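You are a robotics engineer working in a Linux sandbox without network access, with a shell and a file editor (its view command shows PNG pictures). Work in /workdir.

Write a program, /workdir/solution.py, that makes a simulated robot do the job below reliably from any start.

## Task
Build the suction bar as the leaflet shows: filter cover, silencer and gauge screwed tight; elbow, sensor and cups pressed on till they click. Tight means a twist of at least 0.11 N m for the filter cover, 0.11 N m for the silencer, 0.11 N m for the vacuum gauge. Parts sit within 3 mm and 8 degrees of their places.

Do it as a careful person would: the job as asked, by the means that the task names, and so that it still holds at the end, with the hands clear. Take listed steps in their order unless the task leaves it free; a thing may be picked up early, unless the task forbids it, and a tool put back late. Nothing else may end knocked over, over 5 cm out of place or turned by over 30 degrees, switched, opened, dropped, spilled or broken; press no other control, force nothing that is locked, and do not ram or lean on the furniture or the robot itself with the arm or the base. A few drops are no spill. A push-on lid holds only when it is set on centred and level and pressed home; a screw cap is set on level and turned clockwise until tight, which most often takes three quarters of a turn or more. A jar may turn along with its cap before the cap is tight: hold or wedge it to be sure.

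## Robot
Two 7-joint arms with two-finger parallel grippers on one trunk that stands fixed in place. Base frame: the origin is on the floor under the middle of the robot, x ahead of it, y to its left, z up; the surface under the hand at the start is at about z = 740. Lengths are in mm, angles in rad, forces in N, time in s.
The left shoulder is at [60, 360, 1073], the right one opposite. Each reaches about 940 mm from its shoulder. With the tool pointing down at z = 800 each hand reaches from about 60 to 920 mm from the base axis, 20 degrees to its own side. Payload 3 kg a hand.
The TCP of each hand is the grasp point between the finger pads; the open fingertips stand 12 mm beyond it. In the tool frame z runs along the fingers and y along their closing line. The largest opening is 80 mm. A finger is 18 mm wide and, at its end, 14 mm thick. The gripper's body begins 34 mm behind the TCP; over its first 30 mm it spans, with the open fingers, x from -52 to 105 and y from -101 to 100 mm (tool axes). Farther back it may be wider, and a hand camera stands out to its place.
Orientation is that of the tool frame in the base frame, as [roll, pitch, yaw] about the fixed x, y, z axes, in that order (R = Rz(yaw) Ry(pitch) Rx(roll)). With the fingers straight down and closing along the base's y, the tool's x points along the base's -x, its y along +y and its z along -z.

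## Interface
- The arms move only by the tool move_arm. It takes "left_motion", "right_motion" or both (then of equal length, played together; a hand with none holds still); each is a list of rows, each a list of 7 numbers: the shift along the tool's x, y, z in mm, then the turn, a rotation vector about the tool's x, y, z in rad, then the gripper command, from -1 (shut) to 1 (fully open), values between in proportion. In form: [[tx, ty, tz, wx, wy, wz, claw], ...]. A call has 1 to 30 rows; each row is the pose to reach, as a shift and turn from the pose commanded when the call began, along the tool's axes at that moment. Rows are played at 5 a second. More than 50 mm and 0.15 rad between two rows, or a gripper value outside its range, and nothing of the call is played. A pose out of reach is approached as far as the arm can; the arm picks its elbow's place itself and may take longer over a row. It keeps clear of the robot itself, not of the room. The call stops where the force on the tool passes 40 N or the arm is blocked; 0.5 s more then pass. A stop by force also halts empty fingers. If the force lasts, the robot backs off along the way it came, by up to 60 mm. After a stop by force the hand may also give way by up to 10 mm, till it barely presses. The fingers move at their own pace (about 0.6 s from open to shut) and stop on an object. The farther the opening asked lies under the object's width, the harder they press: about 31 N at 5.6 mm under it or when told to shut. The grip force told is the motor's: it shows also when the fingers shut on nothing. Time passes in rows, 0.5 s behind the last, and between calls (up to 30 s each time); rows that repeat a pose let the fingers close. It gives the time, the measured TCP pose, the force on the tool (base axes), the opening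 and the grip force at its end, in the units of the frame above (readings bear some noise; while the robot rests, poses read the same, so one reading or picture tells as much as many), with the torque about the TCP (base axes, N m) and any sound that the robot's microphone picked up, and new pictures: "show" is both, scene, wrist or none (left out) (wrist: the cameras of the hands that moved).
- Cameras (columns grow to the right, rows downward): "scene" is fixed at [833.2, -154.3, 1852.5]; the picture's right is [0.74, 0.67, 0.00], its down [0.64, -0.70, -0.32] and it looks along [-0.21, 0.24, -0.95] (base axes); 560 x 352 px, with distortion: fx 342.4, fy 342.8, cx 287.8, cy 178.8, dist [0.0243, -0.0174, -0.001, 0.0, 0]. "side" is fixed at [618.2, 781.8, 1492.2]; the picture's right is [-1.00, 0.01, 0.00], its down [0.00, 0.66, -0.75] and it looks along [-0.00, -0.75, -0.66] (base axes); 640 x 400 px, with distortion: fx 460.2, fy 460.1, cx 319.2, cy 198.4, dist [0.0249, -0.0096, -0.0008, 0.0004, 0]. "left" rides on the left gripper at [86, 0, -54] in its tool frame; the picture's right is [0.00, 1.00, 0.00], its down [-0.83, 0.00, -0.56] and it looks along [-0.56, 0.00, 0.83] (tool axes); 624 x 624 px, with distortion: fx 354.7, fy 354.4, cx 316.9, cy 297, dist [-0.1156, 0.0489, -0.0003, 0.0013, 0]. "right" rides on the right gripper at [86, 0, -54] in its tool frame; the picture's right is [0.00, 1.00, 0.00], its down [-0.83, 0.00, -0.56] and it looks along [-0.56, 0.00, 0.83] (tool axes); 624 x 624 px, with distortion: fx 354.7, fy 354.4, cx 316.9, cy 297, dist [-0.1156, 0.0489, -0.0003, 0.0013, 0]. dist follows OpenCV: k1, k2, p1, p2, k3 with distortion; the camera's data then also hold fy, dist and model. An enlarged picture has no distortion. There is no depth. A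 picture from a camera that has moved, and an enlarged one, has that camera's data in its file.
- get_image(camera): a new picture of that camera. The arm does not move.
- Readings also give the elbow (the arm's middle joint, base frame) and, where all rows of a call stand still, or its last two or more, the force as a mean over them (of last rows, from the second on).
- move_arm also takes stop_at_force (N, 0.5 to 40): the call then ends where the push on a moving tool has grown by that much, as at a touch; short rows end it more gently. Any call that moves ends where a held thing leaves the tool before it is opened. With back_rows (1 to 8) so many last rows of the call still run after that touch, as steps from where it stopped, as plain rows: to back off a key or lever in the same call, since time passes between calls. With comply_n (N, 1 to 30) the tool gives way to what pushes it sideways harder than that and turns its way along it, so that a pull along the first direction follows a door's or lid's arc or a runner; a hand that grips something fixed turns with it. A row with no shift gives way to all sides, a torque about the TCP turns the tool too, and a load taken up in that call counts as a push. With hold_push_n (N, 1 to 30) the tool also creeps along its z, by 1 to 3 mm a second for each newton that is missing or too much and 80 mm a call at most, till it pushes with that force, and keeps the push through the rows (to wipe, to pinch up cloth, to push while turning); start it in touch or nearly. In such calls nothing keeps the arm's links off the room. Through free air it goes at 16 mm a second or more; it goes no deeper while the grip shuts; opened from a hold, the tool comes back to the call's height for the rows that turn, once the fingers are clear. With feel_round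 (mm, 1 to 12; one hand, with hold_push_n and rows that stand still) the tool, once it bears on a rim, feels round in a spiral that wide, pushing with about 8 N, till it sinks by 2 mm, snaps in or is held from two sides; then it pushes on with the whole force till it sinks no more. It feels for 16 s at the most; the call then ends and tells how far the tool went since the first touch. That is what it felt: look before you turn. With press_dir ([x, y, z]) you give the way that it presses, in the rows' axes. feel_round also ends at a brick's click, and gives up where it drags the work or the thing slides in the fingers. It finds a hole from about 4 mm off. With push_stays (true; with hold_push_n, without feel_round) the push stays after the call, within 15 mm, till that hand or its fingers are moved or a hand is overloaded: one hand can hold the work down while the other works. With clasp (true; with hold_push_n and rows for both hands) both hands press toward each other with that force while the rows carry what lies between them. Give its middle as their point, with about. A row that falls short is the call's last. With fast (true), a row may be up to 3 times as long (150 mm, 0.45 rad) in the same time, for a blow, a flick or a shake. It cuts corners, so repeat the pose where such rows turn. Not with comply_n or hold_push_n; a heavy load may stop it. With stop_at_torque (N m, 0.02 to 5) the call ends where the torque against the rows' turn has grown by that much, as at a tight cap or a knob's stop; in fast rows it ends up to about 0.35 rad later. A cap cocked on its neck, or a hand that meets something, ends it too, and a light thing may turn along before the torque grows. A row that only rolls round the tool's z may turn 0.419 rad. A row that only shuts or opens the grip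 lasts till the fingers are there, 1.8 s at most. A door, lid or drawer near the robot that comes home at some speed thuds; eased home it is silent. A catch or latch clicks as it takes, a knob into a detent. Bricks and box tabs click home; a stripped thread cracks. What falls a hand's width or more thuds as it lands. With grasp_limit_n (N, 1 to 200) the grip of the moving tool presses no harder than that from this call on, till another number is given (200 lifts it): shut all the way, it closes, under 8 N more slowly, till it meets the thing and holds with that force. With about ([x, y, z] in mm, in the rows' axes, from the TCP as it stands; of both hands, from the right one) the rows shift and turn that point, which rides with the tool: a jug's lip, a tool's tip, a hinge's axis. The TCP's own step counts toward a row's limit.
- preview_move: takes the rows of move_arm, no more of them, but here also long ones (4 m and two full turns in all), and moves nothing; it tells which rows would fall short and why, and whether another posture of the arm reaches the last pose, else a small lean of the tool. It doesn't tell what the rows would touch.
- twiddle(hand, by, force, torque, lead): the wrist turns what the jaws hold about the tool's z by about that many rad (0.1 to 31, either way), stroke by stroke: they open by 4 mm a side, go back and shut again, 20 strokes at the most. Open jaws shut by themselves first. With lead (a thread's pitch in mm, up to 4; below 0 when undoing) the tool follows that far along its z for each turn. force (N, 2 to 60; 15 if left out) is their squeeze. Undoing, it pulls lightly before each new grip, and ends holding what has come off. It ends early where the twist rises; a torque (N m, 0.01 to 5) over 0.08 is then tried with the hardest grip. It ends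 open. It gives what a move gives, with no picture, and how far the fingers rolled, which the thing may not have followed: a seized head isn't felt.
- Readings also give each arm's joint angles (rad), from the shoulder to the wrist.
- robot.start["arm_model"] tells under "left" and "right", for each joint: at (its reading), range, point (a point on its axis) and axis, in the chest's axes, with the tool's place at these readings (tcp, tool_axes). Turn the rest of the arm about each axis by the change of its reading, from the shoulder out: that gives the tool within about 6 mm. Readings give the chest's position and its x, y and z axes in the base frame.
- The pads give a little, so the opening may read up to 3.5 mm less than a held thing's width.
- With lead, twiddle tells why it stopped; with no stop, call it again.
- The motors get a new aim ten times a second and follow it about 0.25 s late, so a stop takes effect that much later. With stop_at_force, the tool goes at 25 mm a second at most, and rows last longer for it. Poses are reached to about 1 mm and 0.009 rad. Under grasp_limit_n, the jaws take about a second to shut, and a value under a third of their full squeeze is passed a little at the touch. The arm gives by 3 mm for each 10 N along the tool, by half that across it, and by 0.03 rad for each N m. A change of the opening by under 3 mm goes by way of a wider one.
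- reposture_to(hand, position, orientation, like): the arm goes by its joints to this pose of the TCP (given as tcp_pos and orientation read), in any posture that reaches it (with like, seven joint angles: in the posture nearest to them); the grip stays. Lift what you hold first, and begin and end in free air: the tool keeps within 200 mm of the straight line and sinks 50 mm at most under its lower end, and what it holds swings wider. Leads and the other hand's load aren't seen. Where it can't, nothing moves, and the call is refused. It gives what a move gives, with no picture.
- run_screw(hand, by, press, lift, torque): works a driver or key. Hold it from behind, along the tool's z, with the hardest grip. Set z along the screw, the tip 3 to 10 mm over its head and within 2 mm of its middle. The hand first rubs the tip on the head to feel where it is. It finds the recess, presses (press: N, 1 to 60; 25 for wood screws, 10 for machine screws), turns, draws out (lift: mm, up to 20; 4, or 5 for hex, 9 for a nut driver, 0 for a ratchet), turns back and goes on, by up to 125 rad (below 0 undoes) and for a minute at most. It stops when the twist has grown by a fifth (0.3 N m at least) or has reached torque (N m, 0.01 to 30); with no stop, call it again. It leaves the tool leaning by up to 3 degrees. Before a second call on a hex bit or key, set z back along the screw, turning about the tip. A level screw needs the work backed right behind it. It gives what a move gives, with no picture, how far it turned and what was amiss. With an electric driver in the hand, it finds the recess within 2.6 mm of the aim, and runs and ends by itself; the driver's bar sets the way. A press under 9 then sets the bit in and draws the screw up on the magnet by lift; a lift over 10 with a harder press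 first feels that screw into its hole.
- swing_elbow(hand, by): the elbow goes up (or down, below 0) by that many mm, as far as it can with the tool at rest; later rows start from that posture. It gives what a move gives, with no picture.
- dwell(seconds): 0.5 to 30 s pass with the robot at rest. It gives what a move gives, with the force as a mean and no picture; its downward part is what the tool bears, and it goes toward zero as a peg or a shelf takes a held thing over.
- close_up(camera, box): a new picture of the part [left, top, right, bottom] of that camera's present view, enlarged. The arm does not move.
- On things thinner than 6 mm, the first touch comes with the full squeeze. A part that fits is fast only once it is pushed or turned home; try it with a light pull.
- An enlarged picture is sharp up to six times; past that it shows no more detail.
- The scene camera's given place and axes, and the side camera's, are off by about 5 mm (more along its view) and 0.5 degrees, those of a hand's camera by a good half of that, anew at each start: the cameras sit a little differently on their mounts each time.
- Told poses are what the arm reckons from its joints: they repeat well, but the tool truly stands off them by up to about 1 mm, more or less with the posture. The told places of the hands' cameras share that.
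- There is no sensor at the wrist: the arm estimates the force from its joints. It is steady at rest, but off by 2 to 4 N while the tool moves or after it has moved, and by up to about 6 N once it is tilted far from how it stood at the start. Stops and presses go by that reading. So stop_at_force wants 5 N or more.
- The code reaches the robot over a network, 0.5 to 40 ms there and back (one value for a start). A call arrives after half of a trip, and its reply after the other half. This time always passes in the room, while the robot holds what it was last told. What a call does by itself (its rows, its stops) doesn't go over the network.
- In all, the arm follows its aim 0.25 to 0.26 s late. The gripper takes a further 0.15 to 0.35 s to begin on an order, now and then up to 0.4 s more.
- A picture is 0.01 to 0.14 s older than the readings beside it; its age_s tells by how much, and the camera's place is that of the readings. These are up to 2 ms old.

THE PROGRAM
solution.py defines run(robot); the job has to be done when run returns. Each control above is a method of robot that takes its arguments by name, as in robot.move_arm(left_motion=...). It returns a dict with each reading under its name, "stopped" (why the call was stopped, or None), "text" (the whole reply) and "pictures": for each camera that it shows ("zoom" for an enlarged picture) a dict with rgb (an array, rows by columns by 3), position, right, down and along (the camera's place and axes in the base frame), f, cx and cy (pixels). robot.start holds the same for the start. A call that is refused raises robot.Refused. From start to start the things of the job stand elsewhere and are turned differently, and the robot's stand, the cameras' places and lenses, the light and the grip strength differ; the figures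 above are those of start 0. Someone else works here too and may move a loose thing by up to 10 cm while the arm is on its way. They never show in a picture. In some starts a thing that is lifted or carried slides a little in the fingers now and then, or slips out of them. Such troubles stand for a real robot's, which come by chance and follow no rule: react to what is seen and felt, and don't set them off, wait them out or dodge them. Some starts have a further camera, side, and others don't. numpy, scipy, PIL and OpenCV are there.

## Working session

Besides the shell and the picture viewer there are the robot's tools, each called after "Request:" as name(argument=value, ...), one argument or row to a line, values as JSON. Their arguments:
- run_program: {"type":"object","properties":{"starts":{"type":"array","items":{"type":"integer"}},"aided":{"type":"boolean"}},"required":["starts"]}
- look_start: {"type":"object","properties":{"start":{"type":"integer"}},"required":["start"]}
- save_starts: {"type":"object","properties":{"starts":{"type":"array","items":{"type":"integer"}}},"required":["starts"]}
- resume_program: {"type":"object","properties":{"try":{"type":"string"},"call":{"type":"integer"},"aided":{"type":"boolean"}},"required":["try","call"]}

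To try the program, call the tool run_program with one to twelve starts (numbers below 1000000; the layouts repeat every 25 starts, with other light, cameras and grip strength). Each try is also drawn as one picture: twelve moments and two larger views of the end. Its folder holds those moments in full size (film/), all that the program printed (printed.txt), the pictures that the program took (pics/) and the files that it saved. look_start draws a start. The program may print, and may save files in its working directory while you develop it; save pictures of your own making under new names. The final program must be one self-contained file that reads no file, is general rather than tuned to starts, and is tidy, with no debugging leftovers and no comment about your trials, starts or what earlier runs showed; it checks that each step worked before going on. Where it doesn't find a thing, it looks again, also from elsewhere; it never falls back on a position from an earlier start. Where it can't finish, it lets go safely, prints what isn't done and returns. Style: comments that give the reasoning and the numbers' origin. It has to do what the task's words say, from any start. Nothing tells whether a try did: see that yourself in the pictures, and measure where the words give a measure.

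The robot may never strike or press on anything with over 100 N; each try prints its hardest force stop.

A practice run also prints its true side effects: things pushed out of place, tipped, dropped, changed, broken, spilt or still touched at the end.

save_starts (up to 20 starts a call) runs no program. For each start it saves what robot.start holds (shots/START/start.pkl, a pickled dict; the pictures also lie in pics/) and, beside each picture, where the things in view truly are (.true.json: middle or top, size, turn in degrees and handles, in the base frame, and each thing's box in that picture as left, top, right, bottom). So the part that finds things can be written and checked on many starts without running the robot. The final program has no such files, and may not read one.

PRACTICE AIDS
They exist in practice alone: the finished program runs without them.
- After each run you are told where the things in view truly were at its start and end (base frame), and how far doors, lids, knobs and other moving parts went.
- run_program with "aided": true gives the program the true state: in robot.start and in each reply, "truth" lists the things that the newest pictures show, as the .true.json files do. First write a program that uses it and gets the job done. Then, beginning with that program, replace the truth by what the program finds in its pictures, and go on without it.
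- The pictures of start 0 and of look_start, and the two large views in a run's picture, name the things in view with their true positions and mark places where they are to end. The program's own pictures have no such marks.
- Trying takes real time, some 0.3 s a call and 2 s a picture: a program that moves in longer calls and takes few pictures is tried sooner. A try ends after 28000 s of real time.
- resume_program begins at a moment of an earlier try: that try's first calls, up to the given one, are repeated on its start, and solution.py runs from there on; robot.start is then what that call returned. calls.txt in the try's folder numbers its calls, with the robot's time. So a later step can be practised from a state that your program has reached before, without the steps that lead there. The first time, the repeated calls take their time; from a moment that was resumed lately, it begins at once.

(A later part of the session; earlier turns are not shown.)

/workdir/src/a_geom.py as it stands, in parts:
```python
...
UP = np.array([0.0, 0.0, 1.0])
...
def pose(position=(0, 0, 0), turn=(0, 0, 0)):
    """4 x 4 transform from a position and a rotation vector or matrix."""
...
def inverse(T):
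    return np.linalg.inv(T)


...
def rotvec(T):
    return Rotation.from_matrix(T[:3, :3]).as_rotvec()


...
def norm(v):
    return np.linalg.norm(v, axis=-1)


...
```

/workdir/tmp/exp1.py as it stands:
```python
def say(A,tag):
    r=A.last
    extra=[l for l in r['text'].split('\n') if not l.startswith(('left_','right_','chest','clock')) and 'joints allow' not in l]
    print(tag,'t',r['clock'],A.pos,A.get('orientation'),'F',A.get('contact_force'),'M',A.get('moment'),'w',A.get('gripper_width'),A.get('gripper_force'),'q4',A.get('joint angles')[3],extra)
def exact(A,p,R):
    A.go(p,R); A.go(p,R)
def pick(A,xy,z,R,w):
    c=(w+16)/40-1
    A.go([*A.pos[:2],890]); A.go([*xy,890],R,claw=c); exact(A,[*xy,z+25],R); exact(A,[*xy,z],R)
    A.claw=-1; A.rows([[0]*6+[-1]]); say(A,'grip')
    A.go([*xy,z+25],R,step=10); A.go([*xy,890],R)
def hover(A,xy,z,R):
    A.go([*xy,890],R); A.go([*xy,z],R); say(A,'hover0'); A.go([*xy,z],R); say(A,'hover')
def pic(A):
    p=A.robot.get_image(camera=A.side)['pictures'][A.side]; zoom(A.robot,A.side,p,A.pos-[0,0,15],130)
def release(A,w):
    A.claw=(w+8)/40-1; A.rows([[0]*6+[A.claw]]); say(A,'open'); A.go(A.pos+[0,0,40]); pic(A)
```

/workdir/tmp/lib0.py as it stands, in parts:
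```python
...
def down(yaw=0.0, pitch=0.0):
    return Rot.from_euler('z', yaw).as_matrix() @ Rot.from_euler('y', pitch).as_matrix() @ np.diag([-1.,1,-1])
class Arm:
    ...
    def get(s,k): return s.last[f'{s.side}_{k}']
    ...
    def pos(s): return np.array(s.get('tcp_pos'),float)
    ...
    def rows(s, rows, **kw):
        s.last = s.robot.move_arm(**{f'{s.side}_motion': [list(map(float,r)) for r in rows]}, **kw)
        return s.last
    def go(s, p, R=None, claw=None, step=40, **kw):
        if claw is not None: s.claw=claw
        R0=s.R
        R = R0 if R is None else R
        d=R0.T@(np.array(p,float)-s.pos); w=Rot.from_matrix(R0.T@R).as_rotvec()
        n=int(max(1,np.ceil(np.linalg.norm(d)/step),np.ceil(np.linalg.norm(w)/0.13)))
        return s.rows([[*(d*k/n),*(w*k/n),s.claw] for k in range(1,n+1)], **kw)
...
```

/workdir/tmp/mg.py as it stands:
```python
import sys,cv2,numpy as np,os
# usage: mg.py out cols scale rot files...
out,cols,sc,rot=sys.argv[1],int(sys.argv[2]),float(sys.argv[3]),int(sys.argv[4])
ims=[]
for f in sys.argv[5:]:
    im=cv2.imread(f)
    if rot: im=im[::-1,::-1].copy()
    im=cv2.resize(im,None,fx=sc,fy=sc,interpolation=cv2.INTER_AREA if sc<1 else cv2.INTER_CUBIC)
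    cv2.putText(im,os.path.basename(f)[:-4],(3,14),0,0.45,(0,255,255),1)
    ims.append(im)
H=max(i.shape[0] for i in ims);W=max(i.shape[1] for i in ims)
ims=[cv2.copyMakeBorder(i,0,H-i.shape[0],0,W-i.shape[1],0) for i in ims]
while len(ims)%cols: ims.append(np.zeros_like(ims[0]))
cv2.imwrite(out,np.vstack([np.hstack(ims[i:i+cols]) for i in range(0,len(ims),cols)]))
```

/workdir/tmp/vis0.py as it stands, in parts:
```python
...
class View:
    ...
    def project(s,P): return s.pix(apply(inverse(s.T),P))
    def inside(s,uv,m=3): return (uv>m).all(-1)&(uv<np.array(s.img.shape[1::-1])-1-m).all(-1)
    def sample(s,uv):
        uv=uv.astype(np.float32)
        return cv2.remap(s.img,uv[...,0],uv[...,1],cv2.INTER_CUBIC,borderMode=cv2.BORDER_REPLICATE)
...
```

View /workdir/tmp/a.png

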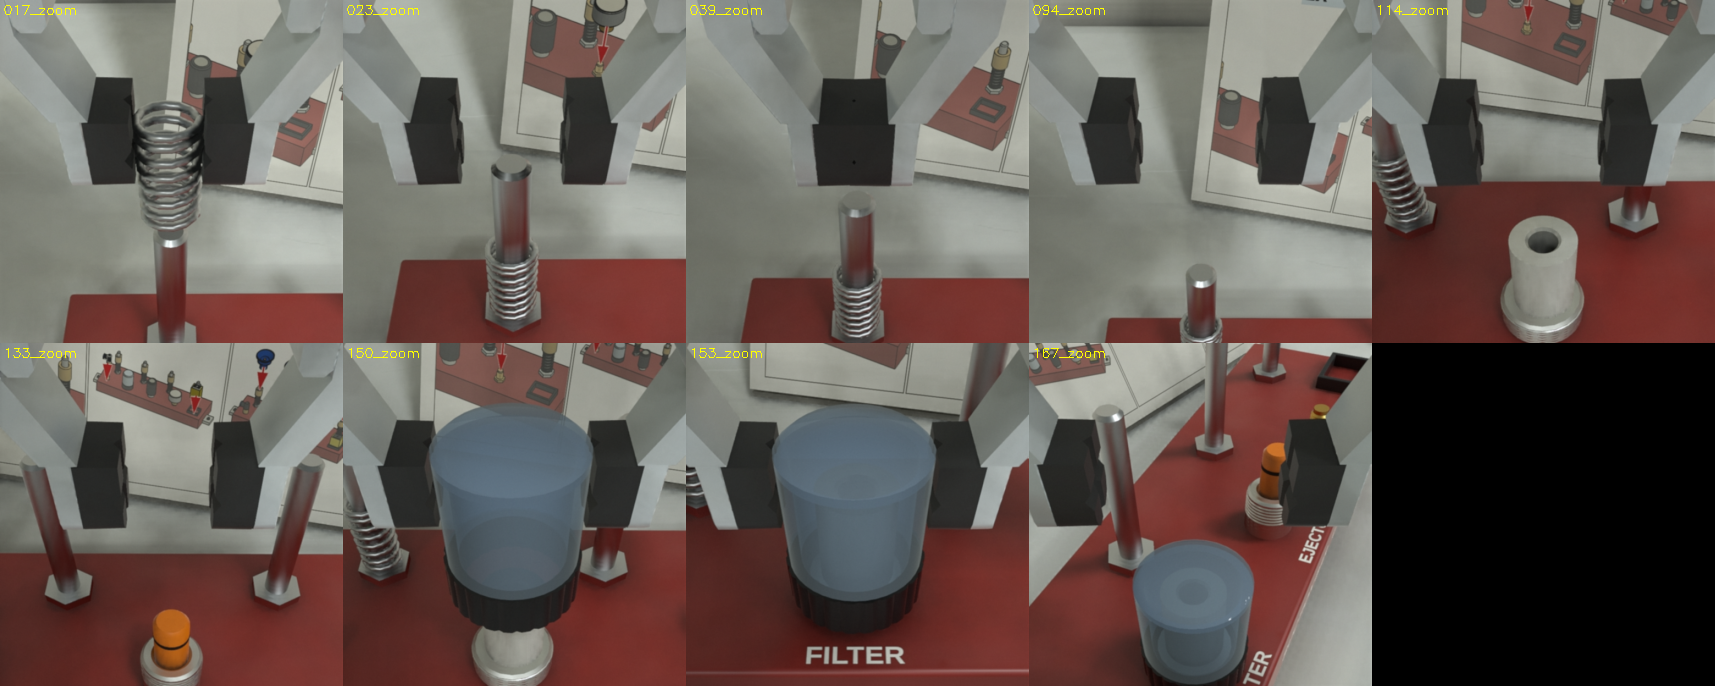

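```bash
cd /workdir; sed -n 23,27p runs/007_start0/printed.txt | cut -c1-200; python3 - <<'E'
exec(open('/workdir/tmp/vis0.py').read())
log=pickle.load(open('runs/006_start0/views.pkl','rb'))
A=[inverse(pose(l['pos'],l['R']))@View(l['pic']).told for l in log]
X=np.array([np.r_[a[:3,3],rotvec(inverse(A[0])@a)] for a in A]);print(X.mean(0).round(4),X.std(0).round(4)); print(A[0].round(4))
E
cat tmp/lib0.py tmp/exp1.py > solution.py; cat >> solution.py <<'E'
def pick(A,xy,z,R,w):
    c=(w+16)/40-1
    A.go([*A.pos[:2],890]); A.go([*xy,890],R,claw=c)
    for k in range(3):
        A.go([*xy,z+25],R,claw=c); A.go([*xy,z],R)
        A.claw=-1; A.rows([[0]*6+[-1]]); say(A,'grip')
        A.go([*xy,z+25],R,step=10)
        if not A.last['stopped']: A.go([*xy,890],R)
        if A.last['stopped'] or A.get('gripper_width')<5: say(A,'LOST'); continue
        return
def hover(A,xy,z,R):
    A.go([*xy,890],R); A.go([*xy,z],R); say(A,'hover')
def run(robot):
    R=Arm(robot,'right'); L=Arm(robot,'left'); D=down()
    p0=R.pos; cmd=p0.copy()
    for d in [(100,-150,50),(0,0,0),(0,0,0),(.3,0,0),(.3,0,0),(0,0,10),(0,0,-10),(0,0,10),(0,0,-10),(0,0,10),(100,-140,50)]:
        R0=R.R
        R.rows([[*(np.array(d)*k/4),0,0,0,1] for k in range(1,5)] if abs(d[0])>50 else [[*d,0,0,0,1]]); cmd+=np.array(d)*[-1,1,-1]; print(d,(R.pos-cmd).round(1),R.get('orientation'))
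    s1=np.array([834,185.75])
    pick(L,[615.3,356.3],776.5,D,16); hover(L,s1,833+28.5+5,D)
    L.go([*s1,803.5],D,stop_at_force=8); say(L,'spring down'); release(L,16)
    pick(L,[609.6,304.6],765,D,20); hover(L,s1,833+17+5,D); pic(L)
    for off in [(0,0),(0,1),(0,-1),(1,0),(-1,0),(0,2),(0,-2),(2,0)]:
        L.go([*(s1+off),855],D); L.go([*(s1+off),840],D,stop_at_force=12); say(L,f'bush {off}'); L.go([*L.pos[:2],855])
    L.go([*s1,855],D); pic(L); L.go([*s1,815],D,stop_at_force=12); say(L,'bush down'); release(L,20)
    p=[788,200]; E=down(-np.pi/2)
    pick(L,[680.3,217.7],779,E,16); hover(L,p,781+31+5,E); pic(L); L.go([*p,801],E,stop_at_force=8); say(L,'elbow down')
    for k in range(3):
        L.go([*p,L.pos[2]-6],E,step=1,stop_at_force=30); say(L,'elbow press')
        if 'click' in L.last['text']: break
    pic(L); release(L,16)
    L.go([*p,900]); L.go([500,480,1000],D); R.last=L.last
    R.go([680,-83,900],D)
    p=[788,-32]
    pick(R,[679.3,-82.4],779,D,40); hover(R,p,784+31+5,D); pic(R); R.go([*p,803],D,stop_at_force=8); say(R,'gauge down')
    R.last=robot.twiddle(hand='right',by=31,force=15,torque=0.2,lead=1.0); say(R,'tw')
    R.claw=R.get('gripper_width')/40-1; R.go(R.pos+[0,0,40]); pic(R)
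    p=[788,-100]
    pick(R,[679.1,-142.4],776,D,30); hover(R,p,777+28+5,D); pic(R); R.go([*p,796],D,stop_at_force=8); say(R,'sensor down')
    for k in range(3):
        R.go([*p,R.pos[2]-6],D,step=1,stop_at_force=30); say(R,'sensor press')
        if 'click' in R.last['text']: break
    pic(R); release(R,30)
    p=[834,-85.75]; E=down(0.3,-0.15)
    pick(R,[675.5,-229.5],785,E,52); hover(R,p,833+37+5,E); pic(R); R.go([*p,850],E,stop_at_force=8); say(R,'cup down')
    for k in range(3):
        R.go([*p,R.pos[2]-6],E,step=1,stop_at_force=30); say(R,'cup press')
        if 'click' in R.last['text']: break
    print(R.last['text'],list(R.last))
    pic(R); release(R,52)
E
```

```text
hover t 86.2 [787.8 132.1 822.3] [-3.14, -0.002, -3.136] F [-0.8, -0.4, 0.6] M [-0.17, -0.06, 0.07] w 19.4 31.0 q4 1.166 ['stops so far: 1, the hardest at 40 N']
filter down t 87.9 [787.6 131.5 803.5] [3.14, 0.002, 3.14] F [0.2, -1.1, 0.3] M [0.05, 0.11, 0.02] w 19.4 31.1 q4 1.155 ['stops so far: 1, the hardest at 40 N', "stopped in row 1 (left hand): the forc
open t 89.0 [787.6 131.5 803.4] [3.14, 0.002, 3.14] F [0.6, -1.2, -0.3] M [0.08, 0.16, 0.03] w 28.2 0.1 q4 1.155 ['stops so far: 1, the hardest at 40 N']
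grip t 96.4 [679.4  37.7 780.4] [3.141, -0.007, -3.136] F [0.5, 0.7, 0.1] M [-0.33, 0.19, 0.02] w 11.1 30.8 q4 1.55 ['stops so far: 1, the hardest at 40 N']
hover0 t 101.0 [787.7  50.  825.6] [3.141, 0.002, 3.138] F [0.8, -0.6, -1.0] M [-0.09, 0.02, 0.08] w 11.1 31.2 q4 0.89 ['stops so far: 1, the hardest at 40 N']
[ 8.66663e+01  9.76000e-02 -5.35323e+01 -3.00000e-04  2.00000e-04
 -1.00000e-04] [0.2138 0.1615 0.258  0.0004 0.0008 0.0005]
[[ 9.00000e-04 -8.27200e-01 -5.61900e-01  8.64936e+01]
 [ 1.00000e+00  1.00000e-03  1.00000e-04  3.04000e-02]
 [ 4.00000e-04 -5.61900e-01  8.27200e-01 -5.33731e+01]
 [ 0.00000e+00  0.00000e+00  0.00000e+00  1.00000e+00]]
```

Request:
run_program(
  starts=[0],
  aided=true,
)

```text
start 0: the program crashed; ended at 167 s after 106 calls; force stops 1, the hardest at 40 N; side effects: none; picture: runs/008_start0/film.png
truly, at the start (base frame, mm): coil spring middle [616.0, 356.0, 763.0], turned -96.0 degrees; brass bush middle [610.0, 304.0, 757.0], turned -96.0 degrees; coil spring middle [661.0, 351.0, 763.0], turned -96.0 degrees; brass bush middle [656.0, 299.0, 757.0], turned -96.0 degrees; coil spring middle [707.0, 346.0, 763.0], turned -96.0 degrees; brass bush middle [701.0, 294.0, 757.0], turned -96.0 degrees; coil spring middle [753.0, 341.0, 763.0], turned -96.0 degrees; brass bush middle [747.0, 289.0, 757.0], turned -96.0 degrees; white filter middle [680.0, 157.0, 761.0], turned -90.0 degrees; ejector cartridge middle [680.0, 37.0, 766.0], turned -90.0 degrees; suction cup middle [676.0, -230.0, 765.0], turned -118.0 degrees; suction cup middle [755.0, -272.0, 765.0], turned -118.0 degrees; suction cup middle [639.0, -299.0, 765.0], turned -118.0 degrees; suction cup middle [718.0, -341.0, 765.0],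 turned -118.0 degrees; air elbow middle [681.0, 223.0, 763.0], turned -90.0 degrees; filter cover middle [680.0, 97.0, 769.0], turned -90.0 degrees
truly, at the end (base frame, mm): coil spring middle [835.0, 186.0, 789.0], turned -97.0 degrees; brass bush middle [834.0, 185.0, 813.0], turned -107.0 degrees; coil spring middle [661.0, 351.0, 763.0], turned -96.0 degrees; brass bush middle [656.0, 299.0, 757.0], turned -96.0 degrees; coil spring middle [707.0, 346.0, 763.0], turned -96.0 degrees; brass bush middle [701.0, 294.0, 757.0], turned -96.0 degrees; coil spring middle [753.0, 341.0, 763.0], turned -96.0 degrees; brass bush middle [747.0, 289.0, 757.0], turned -96.0 degrees; white filter middle [680.0, 157.0, 761.0], turned -90.0 degrees; ejector cartridge middle [680.0, 37.0, 766.0], turned -90.0 degrees; suction cup middle [676.0, -230.0, 765.0], turned -118.0 degrees; suction cup middle [755.0, -272.0, 765.0], turned -118.0 degrees; suction cup middle [639.0, -299.0, 765.0], turned -118.0 degrees; suction cup middle [718.0, -341.0, 765.0], turned -118.0 degrees; air elbow middle [788.0, 206.0, 785.0], turned -90.0 degrees; filter cover middle [680.0, 97.0, 769.0], turned -90.0 degrees
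0.4 801.3] [3.138, -0.002, 1.573] F [-8.2, 7.3, 20.8] M [-0.16, 0.31, 0.15] w 14.8 30.9 q4 1.276 []
elbow press t 80.2 [788.2 199.7 798.5] [3.133, 0.0, 1.573] F [0.7, 1.0, 2.4] M [-0.22, 0.27, 0.24] w 15.0 31.3 q4 1.286 ['stops so far: 1, the hardest at 40 N', 'stopped in row 7 (left hand): the force on the tool passed its limit at 40 N (the readings are from after the stop); the commanded pose is now the measured one']
open t 81.7 [789.  199.5 798.6] [3.133, 0.0, 1.573] F [0.4, -0.3, -0.7] M [-0.21, 0.28, 0.08] w 23.8 0.0 q4 1.281 ['stops so far: 1, the hardest at 40 N']
grip t 94.7 [679.1 -82.9 777.5] [-3.14, -0.003, 3.14] F [0.1, 0.5, -0.6] M [-0.18, 0.0, 0.14] w 39.1 30.5 q4 1.655 ['stops so far: 1, the hardest at 40 N']
hover t 99.4 [788.9 -31.4 819.4] [3.141, 0.0, 3.14] F [-0.2, -0.6, -0.8] M [-0.16, 0.01, 0.08] w 39.1 30.9 q4 0.735 ['stops so far: 1, the hardest at 40 N']
gauge down t 100.8 [787.3 -32.3 807.4] [-3.141, 0.004, -3.137] F [-1.0, 0.4, 0.1] M [-0.21, -0.05, 0.23] w 39.1 30.9 q4 0.759 ['stops so far: 1, the hardest at 40 N', "stopped in row 1 (right hand): the force on the tool changed by as much as was asked; the commanded pose now lies on the row's line, as far along as the tool got"]
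tw t 167.0 [788.3 -32.  813.6] [-3.135, 0.001, 1.726] F [-1.3, -0.5, -1.5] M [-0.09, -0.1, 0.09] w 80.1 0.0 q4 0.709 ['stops so far: 1, the hardest at 40 N', 'fingers rolled: 10.821', 'strokes: 4']
Traceback (most recent call last):
  File "solution.py", line 88, in run
    R.claw=R.get('gripper_width')/40-1; R.go(R.pos+[0,0,40]); pic(R)
                                        ~~~~^^^^^^^^^^^^^^^^
  File "solution.py", line 22, in go
    return s.rows([[*(d*k/n),*(w*k/n),s.claw] for k in range(1,n+1)], **kw)
           ~~~~~~^^^^^^^^^^^^^^^^^^^^^^^^^^^^^^^^^^^^^^^^^^^^^^^^^^^^^^^^^^
  File "solution.py", line 14, in rows
    s.last = s.robot.move_arm(**{f'{s.side}_motion': [list(map(float,r)) for r in rows]}, **kw)
             ~~~~~~~~~~~~~~~~^^^^^^^^^^^^^^^^^^^^^^^^^^^^^^^^^^^^^^^^^^^^^^^^^^^^^^^^^^^^^^^^^^
Refused: 1.0025 is not a number from -1 to 1
```

```bash
cd /workdir; D=$(ls -d runs/* | tail -1); head -42 $D/printed.txt | sed 's/; the commanded pose now.*//; s/\[-\?3.1[^]]*\] F/F/; s/ M \[[^]]*\]//' ; python3 tmp/mg.py tmp/a.png 5 0.55 1 $D/pics/*zoom.png
```

```text
(100, -150, 50) [-0.7  0.3 -0.4] [3.14, 0.003, -3.142]
(0, 0, 0) [-0.6  0.2 -0.3] [-3.141, 0.002, 3.14]
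(0, 0, 0) [-0.5  0.3 -0.2] [-3.141, 0.002, 3.14]
(0.3, 0, 0) [-0.2  0.3 -0.2] [-3.141, 0.002, 3.14]
(0.3, 0, 0) [ 0.1  0.3 -0.2] [-3.141, 0.002, 3.14]
(0, 0, 10) [0.  0.5 0.4] [-3.141, 0.002, 3.14]
(0, 0, -10) [-0.2  0.3  0.2] [-3.141, 0.002, 3.14]
(0, 0, 10) [ 0.   0.4 -0.4] [-3.141, 0.0, 3.14]
(0, 0, -10) [0.1 0.3 0. ] [-3.141, 0.002, 3.14]
(0, 0, 10) [ 0.   0.5 -0.2] [-3.141, 0.0, 3.14]
(100, -140, 50) [-0.4  0.4  0. ] [3.14, 0.003, -3.142]
grip t 14.7 [615.3 356.  776.7] F [0.0, 0.2, -0.4] w 15.8 31.1 q4 2.173 []
hover t 19.8 [834.6 185.3 865.8] F [1.3, -0.3, -0.8] w 15.8 31.0 q4 0.859 []
spring down t 22.8 [833.3 185.9 804.4] F [-0.2, -0.5, -0.4] w 15.8 31.1 q4 0.836 []
open t 23.9 [833.2 185.9 804.1] F [-0.8, -0.4, -0.4] w 23.8 0.0 q4 0.836 []
grip t 30.4 [609.8 304.8 764.7] F [-0.8, 0.1, -0.1] w 19.2 30.4 q4 2.171 []
hover t 35.5 [833.7 185.8 854.4] F [-0.9, -0.4, -0.5] w 19.2 30.7 q4 0.864 []
bush (0, 0) t 37.4 [834.6 185.9 839.8] F [0.3, -0.9, -1.2] w 19.2 31.1 q4 0.862 []
bush (0, 1) t 39.9 [833.9 186.  840.5] F [2.5, -2.5, 0.6] w 19.2 31.4 q4 0.866 []
bush (0, -1) t 42.5 [833.7 185.2 840.6] F [1.7, 2.4, -0.1] w 19.2 31.2 q4 0.862 []
bush (1, 0) t 45.1 [835.  185.9 839.8] F [-2.5, -1.8, 0.5] w 19.2 30.6 q4 0.848 []
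bush (-1, 0) t 47.7 [833.6 185.9 840.1] F [2.9, -0.7, 0.4] w 19.2 31.1 q4 0.873 []
bush (0, 2) t 50.3 [834.  186.2 839.5] F [-0.2, -4.2, -0.7] w 19.2 31.3 q4 0.859 []
bush (0, -2) t 53.0 [834.4 185.2 839.7] F [-0.5, 4.1, -1.5] w 19.0 31.1 q4 0.833 []
bush (2, 0) t 55.6 [835.9 185.4 840.2] F [-1.6, -0.7, -0.2] w 18.9 30.8 q4 0.827 []
bush down t 59.4 [834.9 185.5 820.7] F [-0.8, -0.2, 8.8] w 18.5 31.1 q4 0.853 []
open t 61.2 [834.8 185.5 820.7] F [0.6, -0.5, -0.1] w 27.5 0.0 q4 0.859 []
grip t 68.7 [680.3 217.9 779.3] F [1.2, -0.3, 0.1] w 14.8 30.8 q4 1.841 []
hover t 73.0 [788.3 200.6 818.2] F [-0.1, 0.2, -0.2] w 14.8 31.2 q4 1.295 []
elbow down t 74.6 [788.1 200.5 801.4] F [1.7, 0.7, -0.1] w 14.8 31.3 q4 1.279 ['heard: snap', "stopped in row 1 (left hand): the force on the tool changed by as much as was asked
elbow press t 76.5 [788.2 200.5 801.4] F [-5.3, 4.6, 10.9] w 14.8 31.3 q4 1.272 []
elbow press t 78.4 [788.2 200.4 801.3] F [-8.2, 7.3, 20.8] w 14.8 30.9 q4 1.276 []
elbow press t 80.2 [788.2 199.7 798.5] F [0.7, 1.0, 2.4] w 15.0 31.3 q4 1.286 ['stops so far: 1, the hardest at 40 N', 'stopped in row 7 (left hand): the force on the tool passed its limit at 40 N (the readings are from after the stop); the commanded pose is now the measured one']
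open t 81.7 [789.  199.5 798.6] F [0.4, -0.3, -0.7] w 23.8 0.0 q4 1.281 ['stops so far: 1, the hardest at 40 N']
grip t 94.7 [679.1 -82.9 777.5] F [0.1, 0.5, -0.6] w 39.1 30.5 q4 1.655 ['stops so far: 1, the hardest at 40 N']
hover t 99.4 [788.9 -31.4 819.4] F [-0.2, -0.6, -0.8] w 39.1 30.9 q4 0.735 ['stops so far: 1, the hardest at 40 N']
gauge down t 100.8 [787.3 -32.3 807.4] F [-1.0, 0.4, 0.1] w 39.1 30.9 q4 0.759 ['stops so far: 1, the hardest at 40 N', "stopped in row 1 (right hand): the force on the tool changed by as much as was asked
tw t 167.0 [788.3 -32.  813.6] F [-1.3, -0.5, -1.5] w 80.1 0.0 q4 0.709 ['stops so far: 1, the hardest at 40 N', 'fingers rolled: 10.821', 'strokes: 4']
Traceback (most recent call last):
```

View /workdir/tmp/a.png

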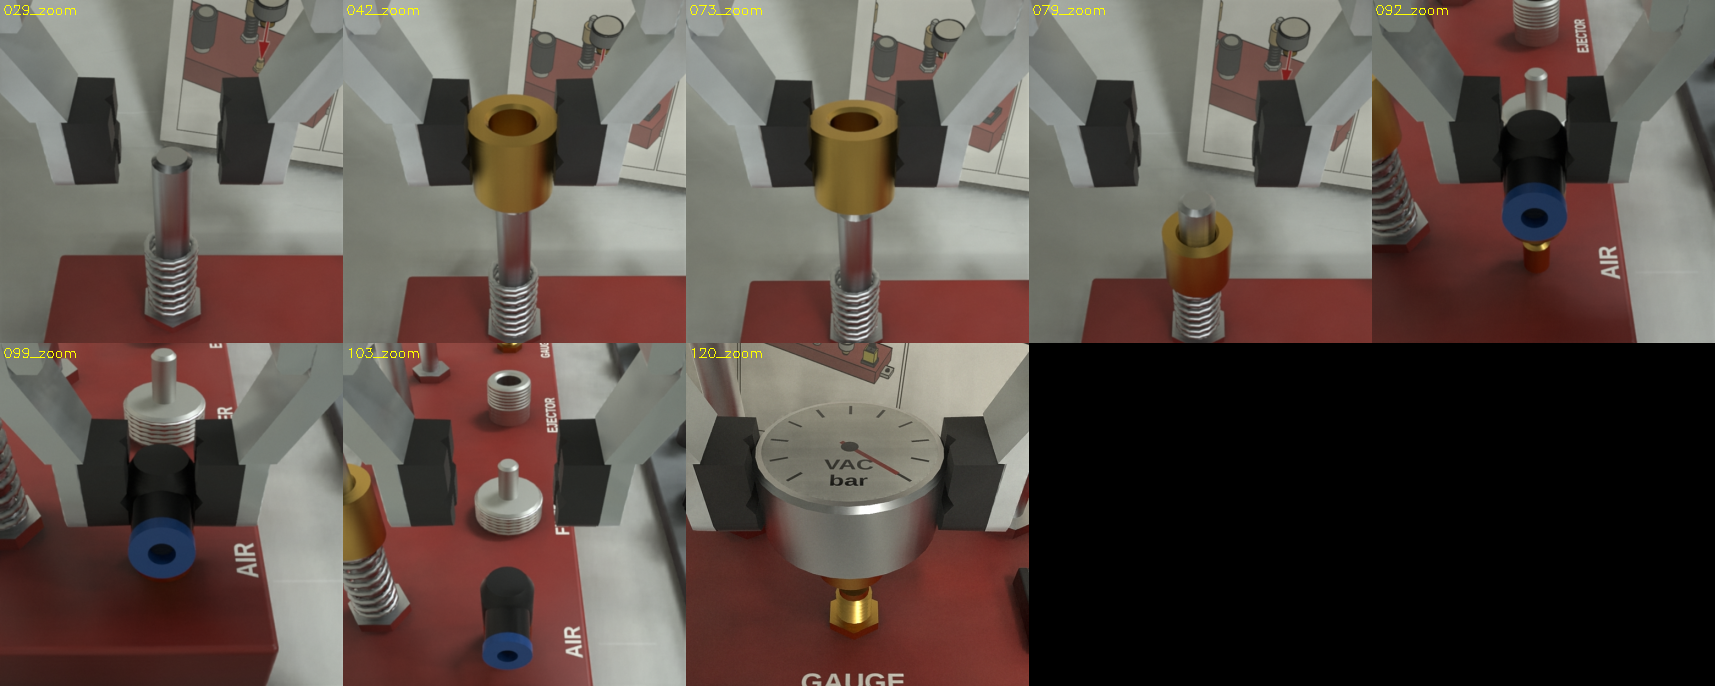

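```bash
cd /workdir; tail -8 runs/008_start0/calls.txt; python3 - <<'E'
s=open('solution.py').read()
a=s.index("    p0=R.pos; cmd"); b=s.index("    p=[788,-100]")
s=s[:a]+"""    say(R,'start'); pic(R)
    R.go([788,-32,840]); pic(R)
    R.go([788,-32,840],down(0.9),claw=0.3); R.go([788,-32,806])
    for k in range(5):
        R.last=robot.twiddle(hand='right',by=2.5,force=15,torque=0.2,lead=1.0); say(R,'tw')
        if 'twist' in R.last['text']: break
    R.claw=min(1,R.get('gripper_width')/40-1); R.go(R.pos+[0,0,40]); pic(R)
"""+s[b:]
s=s.replace("""    for k in range(3):
        R.go([*p,R.pos[2]-6]""","""    for k in range(3):
        if 'heard' in R.last['text']: break
        R.go([*p,R.pos[2]-6]""")
open('solution.py','w').write(s)
E
```

```text
98 95.8 s move_arm
99 96.9 s move_arm
100 98.3 s move_arm
101 99.4 s move_arm
102 99.4 s get_image
103 99.4 s close_up
104 100.8 s move_arm
105 167.0 s twiddle
```

Request:
resume_program(
  try="008_start0",
  call=105,
  aided=true,
)

```text
start 0: the program ran to its end; ended at 291 s after 50 calls; force stops 2, the hardest at 54 N; side effects: none; picture: runs/009_start0/film.png
truly, at the start (base frame, mm): coil spring middle [616.0, 356.0, 763.0], turned -96.0 degrees; brass bush middle [610.0, 304.0, 757.0], turned -96.0 degrees; coil spring middle [661.0, 351.0, 763.0], turned -96.0 degrees; brass bush middle [656.0, 299.0, 757.0], turned -96.0 degrees; coil spring middle [707.0, 346.0, 763.0], turned -96.0 degrees; brass bush middle [701.0, 294.0, 757.0], turned -96.0 degrees; coil spring middle [753.0, 341.0, 763.0], turned -96.0 degrees; brass bush middle [747.0, 289.0, 757.0], turned -96.0 degrees; white filter middle [680.0, 157.0, 761.0], turned -90.0 degrees; ejector cartridge middle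 [680.0, 37.0, 766.0], turned -90.0 degrees; suction cup middle [676.0, -230.0, 765.0], turned -118.0 degrees; suction cup middle [755.0, -272.0, 765.0], turned -118.0 degrees; suction cup middle [639.0, -299.0, 765.0], turned -118.0 degrees; suction cup middle [718.0, -341.0, 765.0], turned -118.0 degrees; air elbow middle [681.0, 223.0, 763.0], turned -90.0 degrees; filter cover middle [680.0, 97.0, 769.0], turned -90.0 degrees
truly, at the end (base frame, mm): coil spring middle [835.0, 186.0, 789.0], turned -97.0 degrees; brass bush middle [834.0, 185.0, 813.0], turned -107.0 degrees; coil spring middle [661.0, 351.0, 763.0], turned -96.0 degrees; brass bush middle [656.0, 299.0, 757.0], turned -96.0 degrees; coil spring middle [707.0, 346.0, 763.0], turned -96.0 degrees; brass bush middle [701.0, 294.0, 757.0], turned -96.0 degrees; coil spring middle [753.0, 341.0, 763.0], turned -96.0 degrees; brass bush middle [747.0, 289.0, 757.0], turned -96.0 degrees; white filter middle [680.0, 157.0, 761.0], turned -90.0 degrees; ejector cartridge middle [680.0, 37.0, 766.0], turned -90.0 degrees; suction cup middle [834.0, -86.0, 840.0], turned -118.0 degrees; suction cup middle [755.0, -272.0, 765.0], turned -118.0 degrees; suction cup middle [639.0, -299.0, 765.0], turned -118.0 degrees; suction cup middle [718.0, -341.0, 765.0], turned -118.0 degrees; air elbow middle [788.0, 206.0, 785.0], turned -90.0 degrees; filter cover middle [680.0, 97.0, 769.0], turned -90.0 degrees
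he tool got"]
open t 275.9 [ 787.5 -100.1  797.7] [-3.138, 0.007, -3.141] F [1.0, -0.1, 0.4] M [-0.15, -0.04, 0.11] w 38.4 0.0 q4 1.073 ['stops so far: 2, the hardest at 54 N']
grip t 282.5 [ 675.4 -229.4  785. ] [-3.14, 0.148, -2.84] F [-0.2, 0.2, -0.1] M [-0.14, -0.01, 0.03] w 49.5 30.9 q4 1.998 ['stops so far: 2, the hardest at 54 N']
hover t 287.1 [834.  -86.1 875.7] [-3.139, 0.152, -2.84] F [-1.3, -0.1, 0.1] M [-0.06, -0.04, 0.24] w 49.5 31.4 q4 0.895 ['stops so far: 2, the hardest at 54 N']
cup down t 288.8 [834.  -85.8 859.8] [-3.139, 0.15, -2.84] F [-0.7, -1.5, 0.4] M [0.04, -0.11, 0.23] w 49.5 30.7 q4 0.89 ['heard: snap', 'stops so far: 2, the hardest at 54 N', "stopped in row 1 (right hand): the force on the tool changed by as much as was asked; the commanded pose now lies on the row's line, as far along as the tool got"]
clock: 288.8
left_tcp_pos: [499.7, 478.9, 1000.8]
left_orientation: [3.142, 0.002, -3.141]
left_contact_force: [0.0, 0.4, -0.4]
left_moment: [-0.09, 0.11, 0.14]
left_gripper_width: 24.0
left_gripper_force: 0.0
left_joint angles: [-0.29, -0.182, 0.024, 2.473, 0.007, 0.85, -0.269]
left_elbow: [84.0, 365.1, 1398.9]
right_tcp_pos: [834.0, -85.8, 859.8]
right_orientation: [-3.139, 0.15, -2.84]
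right_contact_force: [-0.7, -1.5, 0.4]
right_moment: [0.04, -0.11, 0.23]
right_gripper_width: 49.5
right_gripper_force: 30.7
right_joint angles: [0.305, 1.115, 0.07, 0.89, -0.084, 0.986, 0.072]
right_elbow: [363.0, -258.0, 1138.0]
right joints allow a turn about the tool's z of: [2.094, -3.84]
chest position: [0.0, -0.1, 1072.8]
chest axes: [[1.0, 0.0, 0.0], [0.0, 1.0, 0.0], [0.0, 0.0, 1.0]]
heard: snap
stops so far: 2, the hardest at 54 N
stopped in row 1 (right hand): the force on the tool changed by as much as was asked; the commanded pose now lies on the row's line, as far along as the tool got ['stopped', 'text', 'clock', 'left_tcp_pos', 'left_orientation', 'left_contact_force', 'left_moment', 'left_gripper_width', 'left_gripper_force', 'left_joint angles', 'left_elbow', 'right_tcp_pos', 'right_orientation', 'right_contact_force', 'right_moment', 'right_gripper_width', 'right_gripper_force', 'right_joint angles', 'right_elbow', "right joints allow a turn about the tool's z of", 'chest position', 'chest axes', 'heard', 'stops so far', 'stopped in row 1 (right hand)', 'truth', 'pictures']
open t 289.9 [833.9 -85.8 859.7] [-3.139, 0.15, -2.84] F [0.1, -1.7, 1.4] M [0.16, 0.05, 0.16] w 60.4 0.1 q4 0.89 ['stops so far: 2, the hardest at 54 N']
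```

```bash
cd /workdir; D=$(ls -d runs/* | tail -1); head -22 $D/printed.txt | sed 's/; the commanded pose now.*//; s/ M \[[^]]*\]//' ; python3 tmp/mg.py tmp/a.png 5 0.55 1 $D/pics/*zoom.png
```

```text
start t 167.0 [788.1 -32.  813.4] [-3.135, 0.001, 1.726] F [-1.3, -0.5, -1.5] w 80.1 0.0 q4 0.709 ['stops so far: 1, the hardest at 40 N', 'fingers rolled: 10.821', 'strokes: 4']
tw t 198.5 [788.1 -32.2 806. ] [-3.14, 0.0, -2.646] F [-0.6, -1.5, -0.6] w 59.5 0.2 q4 0.735 ['stops so far: 1, the hardest at 40 N', 'fingers rolled: 2.496', 'strokes: 4']
tw t 216.4 [787.7 -32.  805.4] [-3.142, 0.0, -3.037] F [-0.3, 0.2, 0.2] w 60.4 0.0 q4 0.735 ['stops so far: 1, the hardest at 40 N', 'fingers rolled: 2.496', 'strokes: 3']
tw t 226.6 [786.1 -34.9 805.4] [3.106, -0.002, 2.213] F [-3.6, -0.6, 3.6] w 66.1 0.0 q4 0.89 ['stops so far: 2, the hardest at 54 N', 'stopped: the force on the tool passed its limit at 54 N (the readings are from after the stop); the commanded pose is now the measured one', 'fingers rolled: 1.047', 'strokes: 1']
tw t 262.2 [788.4 -32.1 804.4] [3.133, 0.011, -3.115] F [0.8, 0.1, -2.6] w 59.5 0.1 q4 0.775 ['stops so far: 2, the hardest at 54 N', 'fingers rolled: 1.763', 'strokes: 4', 'stopped: the twist at the wrist rose to the torque asked for']
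grip t 268.5 [ 679.2 -143.1  775.6] [3.141, 0.0, 3.141] F [-0.8, -0.4, 0.3] w 29.2 30.9 q4 1.761 ['stops so far: 2, the hardest at 54 N']
hover t 273.0 [ 788.4 -100.1  810.5] [3.138, -0.002, -3.141] F [-1.6, -1.8, -0.4] w 29.4 31.6 q4 1.063 ['stops so far: 2, the hardest at 54 N']
sensor down t 274.4 [ 787.6 -100.3  797.7] [3.138, 0.002, 3.141] F [-0.7, -1.2, 0.5] w 29.4 30.5 q4 1.066 ['heard: snap', 'stops so far: 2, the hardest at 54 N', "stopped in row 1 (right hand): the force on the tool changed by as much as was asked
open t 275.9 [ 787.5 -100.1  797.7] [-3.138, 0.007, -3.141] F [1.0, -0.1, 0.4] w 38.4 0.0 q4 1.073 ['stops so far: 2, the hardest at 54 N']
grip t 282.5 [ 675.4 -229.4  785. ] [-3.14, 0.148, -2.84] F [-0.2, 0.2, -0.1] w 49.5 30.9 q4 1.998 ['stops so far: 2, the hardest at 54 N']
hover t 287.1 [834.  -86.1 875.7] [-3.139, 0.152, -2.84] F [-1.3, -0.1, 0.1] w 49.5 31.4 q4 0.895 ['stops so far: 2, the hardest at 54 N']
cup down t 288.8 [834.  -85.8 859.8] [-3.139, 0.15, -2.84] F [-0.7, -1.5, 0.4] w 49.5 30.7 q4 0.89 ['heard: snap', 'stops so far: 2, the hardest at 54 N', "stopped in row 1 (right hand): the force on the tool changed by as much as was asked
clock: 288.8
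left_tcp_pos: [499.7, 478.9, 1000.8]
left_orientation: [3.142, 0.002, -3.141]
left_contact_force: [0.0, 0.4, -0.4]
left_moment: [-0.09, 0.11, 0.14]
left_gripper_width: 24.0
left_gripper_force: 0.0
left_joint angles: [-0.29, -0.182, 0.024, 2.473, 0.007, 0.85, -0.269]
left_elbow: [84.0, 365.1, 1398.9]
right_tcp_pos: [834.0, -85.8, 859.8]
```

View /workdir/tmp/a.png

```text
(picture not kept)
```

```bash
cd /workdir; cat > tmp/col.py <<'E'
exec(open('/workdir/tmp/vis0.py').read())
import json,glob,collections
def truth(s):
    T={}
    for f in glob.glob(f'shots/{s}/pics/*.true.json'):
        for t in json.load(open(f))['things']: T[(t['name'],tuple(t['centre']))]=t
    out=[]
    for t in T.values():
        n=t['name'].split()[-1]; c=np.array(t['centre'][:2]+[748.]); a=np.radians(t['yaw']); u=np.array([np.cos(a),np.sin(a),0])
        if n=='elbow': c=c+6*u
        out.append((n,c,a))
        if n=='cartridge': out+=[(m,c+60*(i+1)*u,a) for i,m in enumerate(['silencer','gauge','sensor'])]
    return out
if __name__=='__main__':
  Z={'bush':[('top',8,18),('side',10,9)],'filter':[('top',7.5,26),('side',10,13),('hole',0,26)],'cartridge':[('top',2,36),('side',6,20)],'cover':[('top',8,41),('side',17.5,30),('ring',18.4,6)],
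   'silencer':[('top',3,38),('rim',12.5,38),('side',15,20)],'gauge':[('top',11,32),('side',20,23)],'sensor':[('top',5,32),('side',11,16),('tray',22,0)],'elbow':[('brass',8,6),('black',8,20),('top',1,30)],'cup':[('top',20,32)],'spring':[('side',7,15)]}
  S=collections.defaultdict(list); ims=[]
  for s in range(25):
    d=pickle.load(open(f'shots/{s}/start.pkl','rb'))
    for cam in('left','right'):
        v=View(d['pictures'][cam]); v.c-=.5
        px=v.img[:400:4,::4].reshape(-1,3); g=px.mean(1); ok=(np.ptp(px,axis=1)<0.25*g); lo,hi=np.percentile(g[ok],[60,90]); white=np.median(px[ok&(g>=lo)&(g<=hi)],0)
        S['white'].append([np.log(white[0]/white[1]),np.log(white[2]/white[1]),white.mean()])
        for n,c,a in truth(s)+[('bar',np.array([810,50,770]),0)]:
            e=v.T[:3,3]-c; e[2]=0; dist=norm(e); e/=dist
            for zn,r,z in Z.get(n,[('top',0,0)]):
                uv=v.project(c+r*e+z*UP)
                if v.inside(uv,10) and uv[1]<385 and dist>120:
                    k=v.sample(uv[None,None])[0,0]/white+0.02
                    S[n+'.'+zn].append([np.log(k[0]/k[1]),np.log(k[2]/k[1]),k.max()])
        if s%4==1: ims.append(cv2.resize(v.pic['rgb'][:420,:,::-1],None,fx=.66,fy=.66,interpolation=cv2.INTER_AREA))
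  for k in sorted(S):
    p=np.percentile(S[k],[12,50,88],axis=0).T
    print(f'{k:16s}{len(S[k]):3d}',' | '.join(' '.join(f'{x:5.2f}' for x in r) for r in p))
  cv2.imwrite('tmp/a.png',np.vstack([np.hstack(ims[i:i+4]) for i in range(0,12,4)]))
E
python3 tmp/col.py
```

```text
bar.top          37  0.11  0.62  0.75 | -0.10 -0.07 -0.05 |  0.42  0.49  0.66
bush.side        94  0.17  0.20  0.22 | -0.82 -0.73 -0.57 |  0.35  0.38  0.48
bush.top         90  0.21  0.22  0.25 | -0.82 -0.66 -0.57 |  0.52  0.66  0.76
cartridge.side   48  0.47  0.63  0.67 | -1.33 -1.01 -0.44 |  0.48  0.68  0.77
cartridge.top    47  0.44  0.61  0.63 | -1.01 -0.87 -0.41 |  0.79  0.95  1.05
cover.ring       48 -0.09 -0.05 -0.01 |  0.01  0.06  0.10 |  0.10  0.14  0.21
cover.side       48 -0.13 -0.12 -0.10 |  0.10  0.12  0.14 |  0.47  0.54  0.62
cover.top        48 -0.14 -0.13 -0.11 |  0.12  0.14  0.15 |  0.63  0.69  0.80
cup.top          88 -0.78 -0.64 -0.55 |  0.61  0.64  0.69 |  0.68  0.75  0.85
elbow.black      29 -0.03  0.01  0.07 | -0.17  0.01  0.04 |  0.19  0.20  0.25
elbow.brass      32  0.08  0.17  0.21 | -0.71 -0.52 -0.21 |  0.32  0.37  0.43
elbow.top        28 -0.01  0.01  0.03 | -0.02  0.00  0.01 |  0.26  0.28  0.35
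filter.hole      38  0.01  0.02  0.03 | -0.07 -0.04 -0.02 |  0.36  0.59  1.03
filter.side      42  0.00  0.01  0.02 | -0.04 -0.03 -0.01 |  0.63  0.77  0.89
filter.top       39  0.01  0.02  0.03 | -0.05 -0.03 -0.01 |  0.70  1.06  1.24
gauge.side       37 -0.03 -0.01  0.01 | -0.03  0.02  0.03 |  0.40  0.52  0.76
gauge.top        34  0.01  0.03  0.11 | -0.05 -0.03 -0.01 |  0.85  1.04  1.20
sensor.side      21  0.09  0.10  0.12 | -1.67 -1.41 -1.22 |  0.61  0.87  0.99
sensor.top       20 -0.49 -0.04  0.09 | -0.96 -0.55 -0.21 |  0.29  0.45  0.75
sensor.tray      23 -0.03 -0.02 -0.00 | -0.02  0.01  0.02 |  0.45  0.53  0.57
silencer.rim     41 -0.01  0.01  0.04 | -0.06 -0.02  0.03 |  0.20  0.32  0.59
silencer.side    43 -0.03 -0.01  0.03 | -0.02  0.03  0.07 |  0.12  0.15  0.19
silencer.top     41  0.01  0.03  0.04 | -0.07 -0.06 -0.04 |  0.58  0.65  0.72
spring.side      86 -0.01 -0.00  0.01 | -0.00  0.02  0.04 |  0.53  0.69  0.82
white            50 -0.06 -0.01  0.02 | -0.08 -0.03  0.01 | 127.45 145.38 170.69
```

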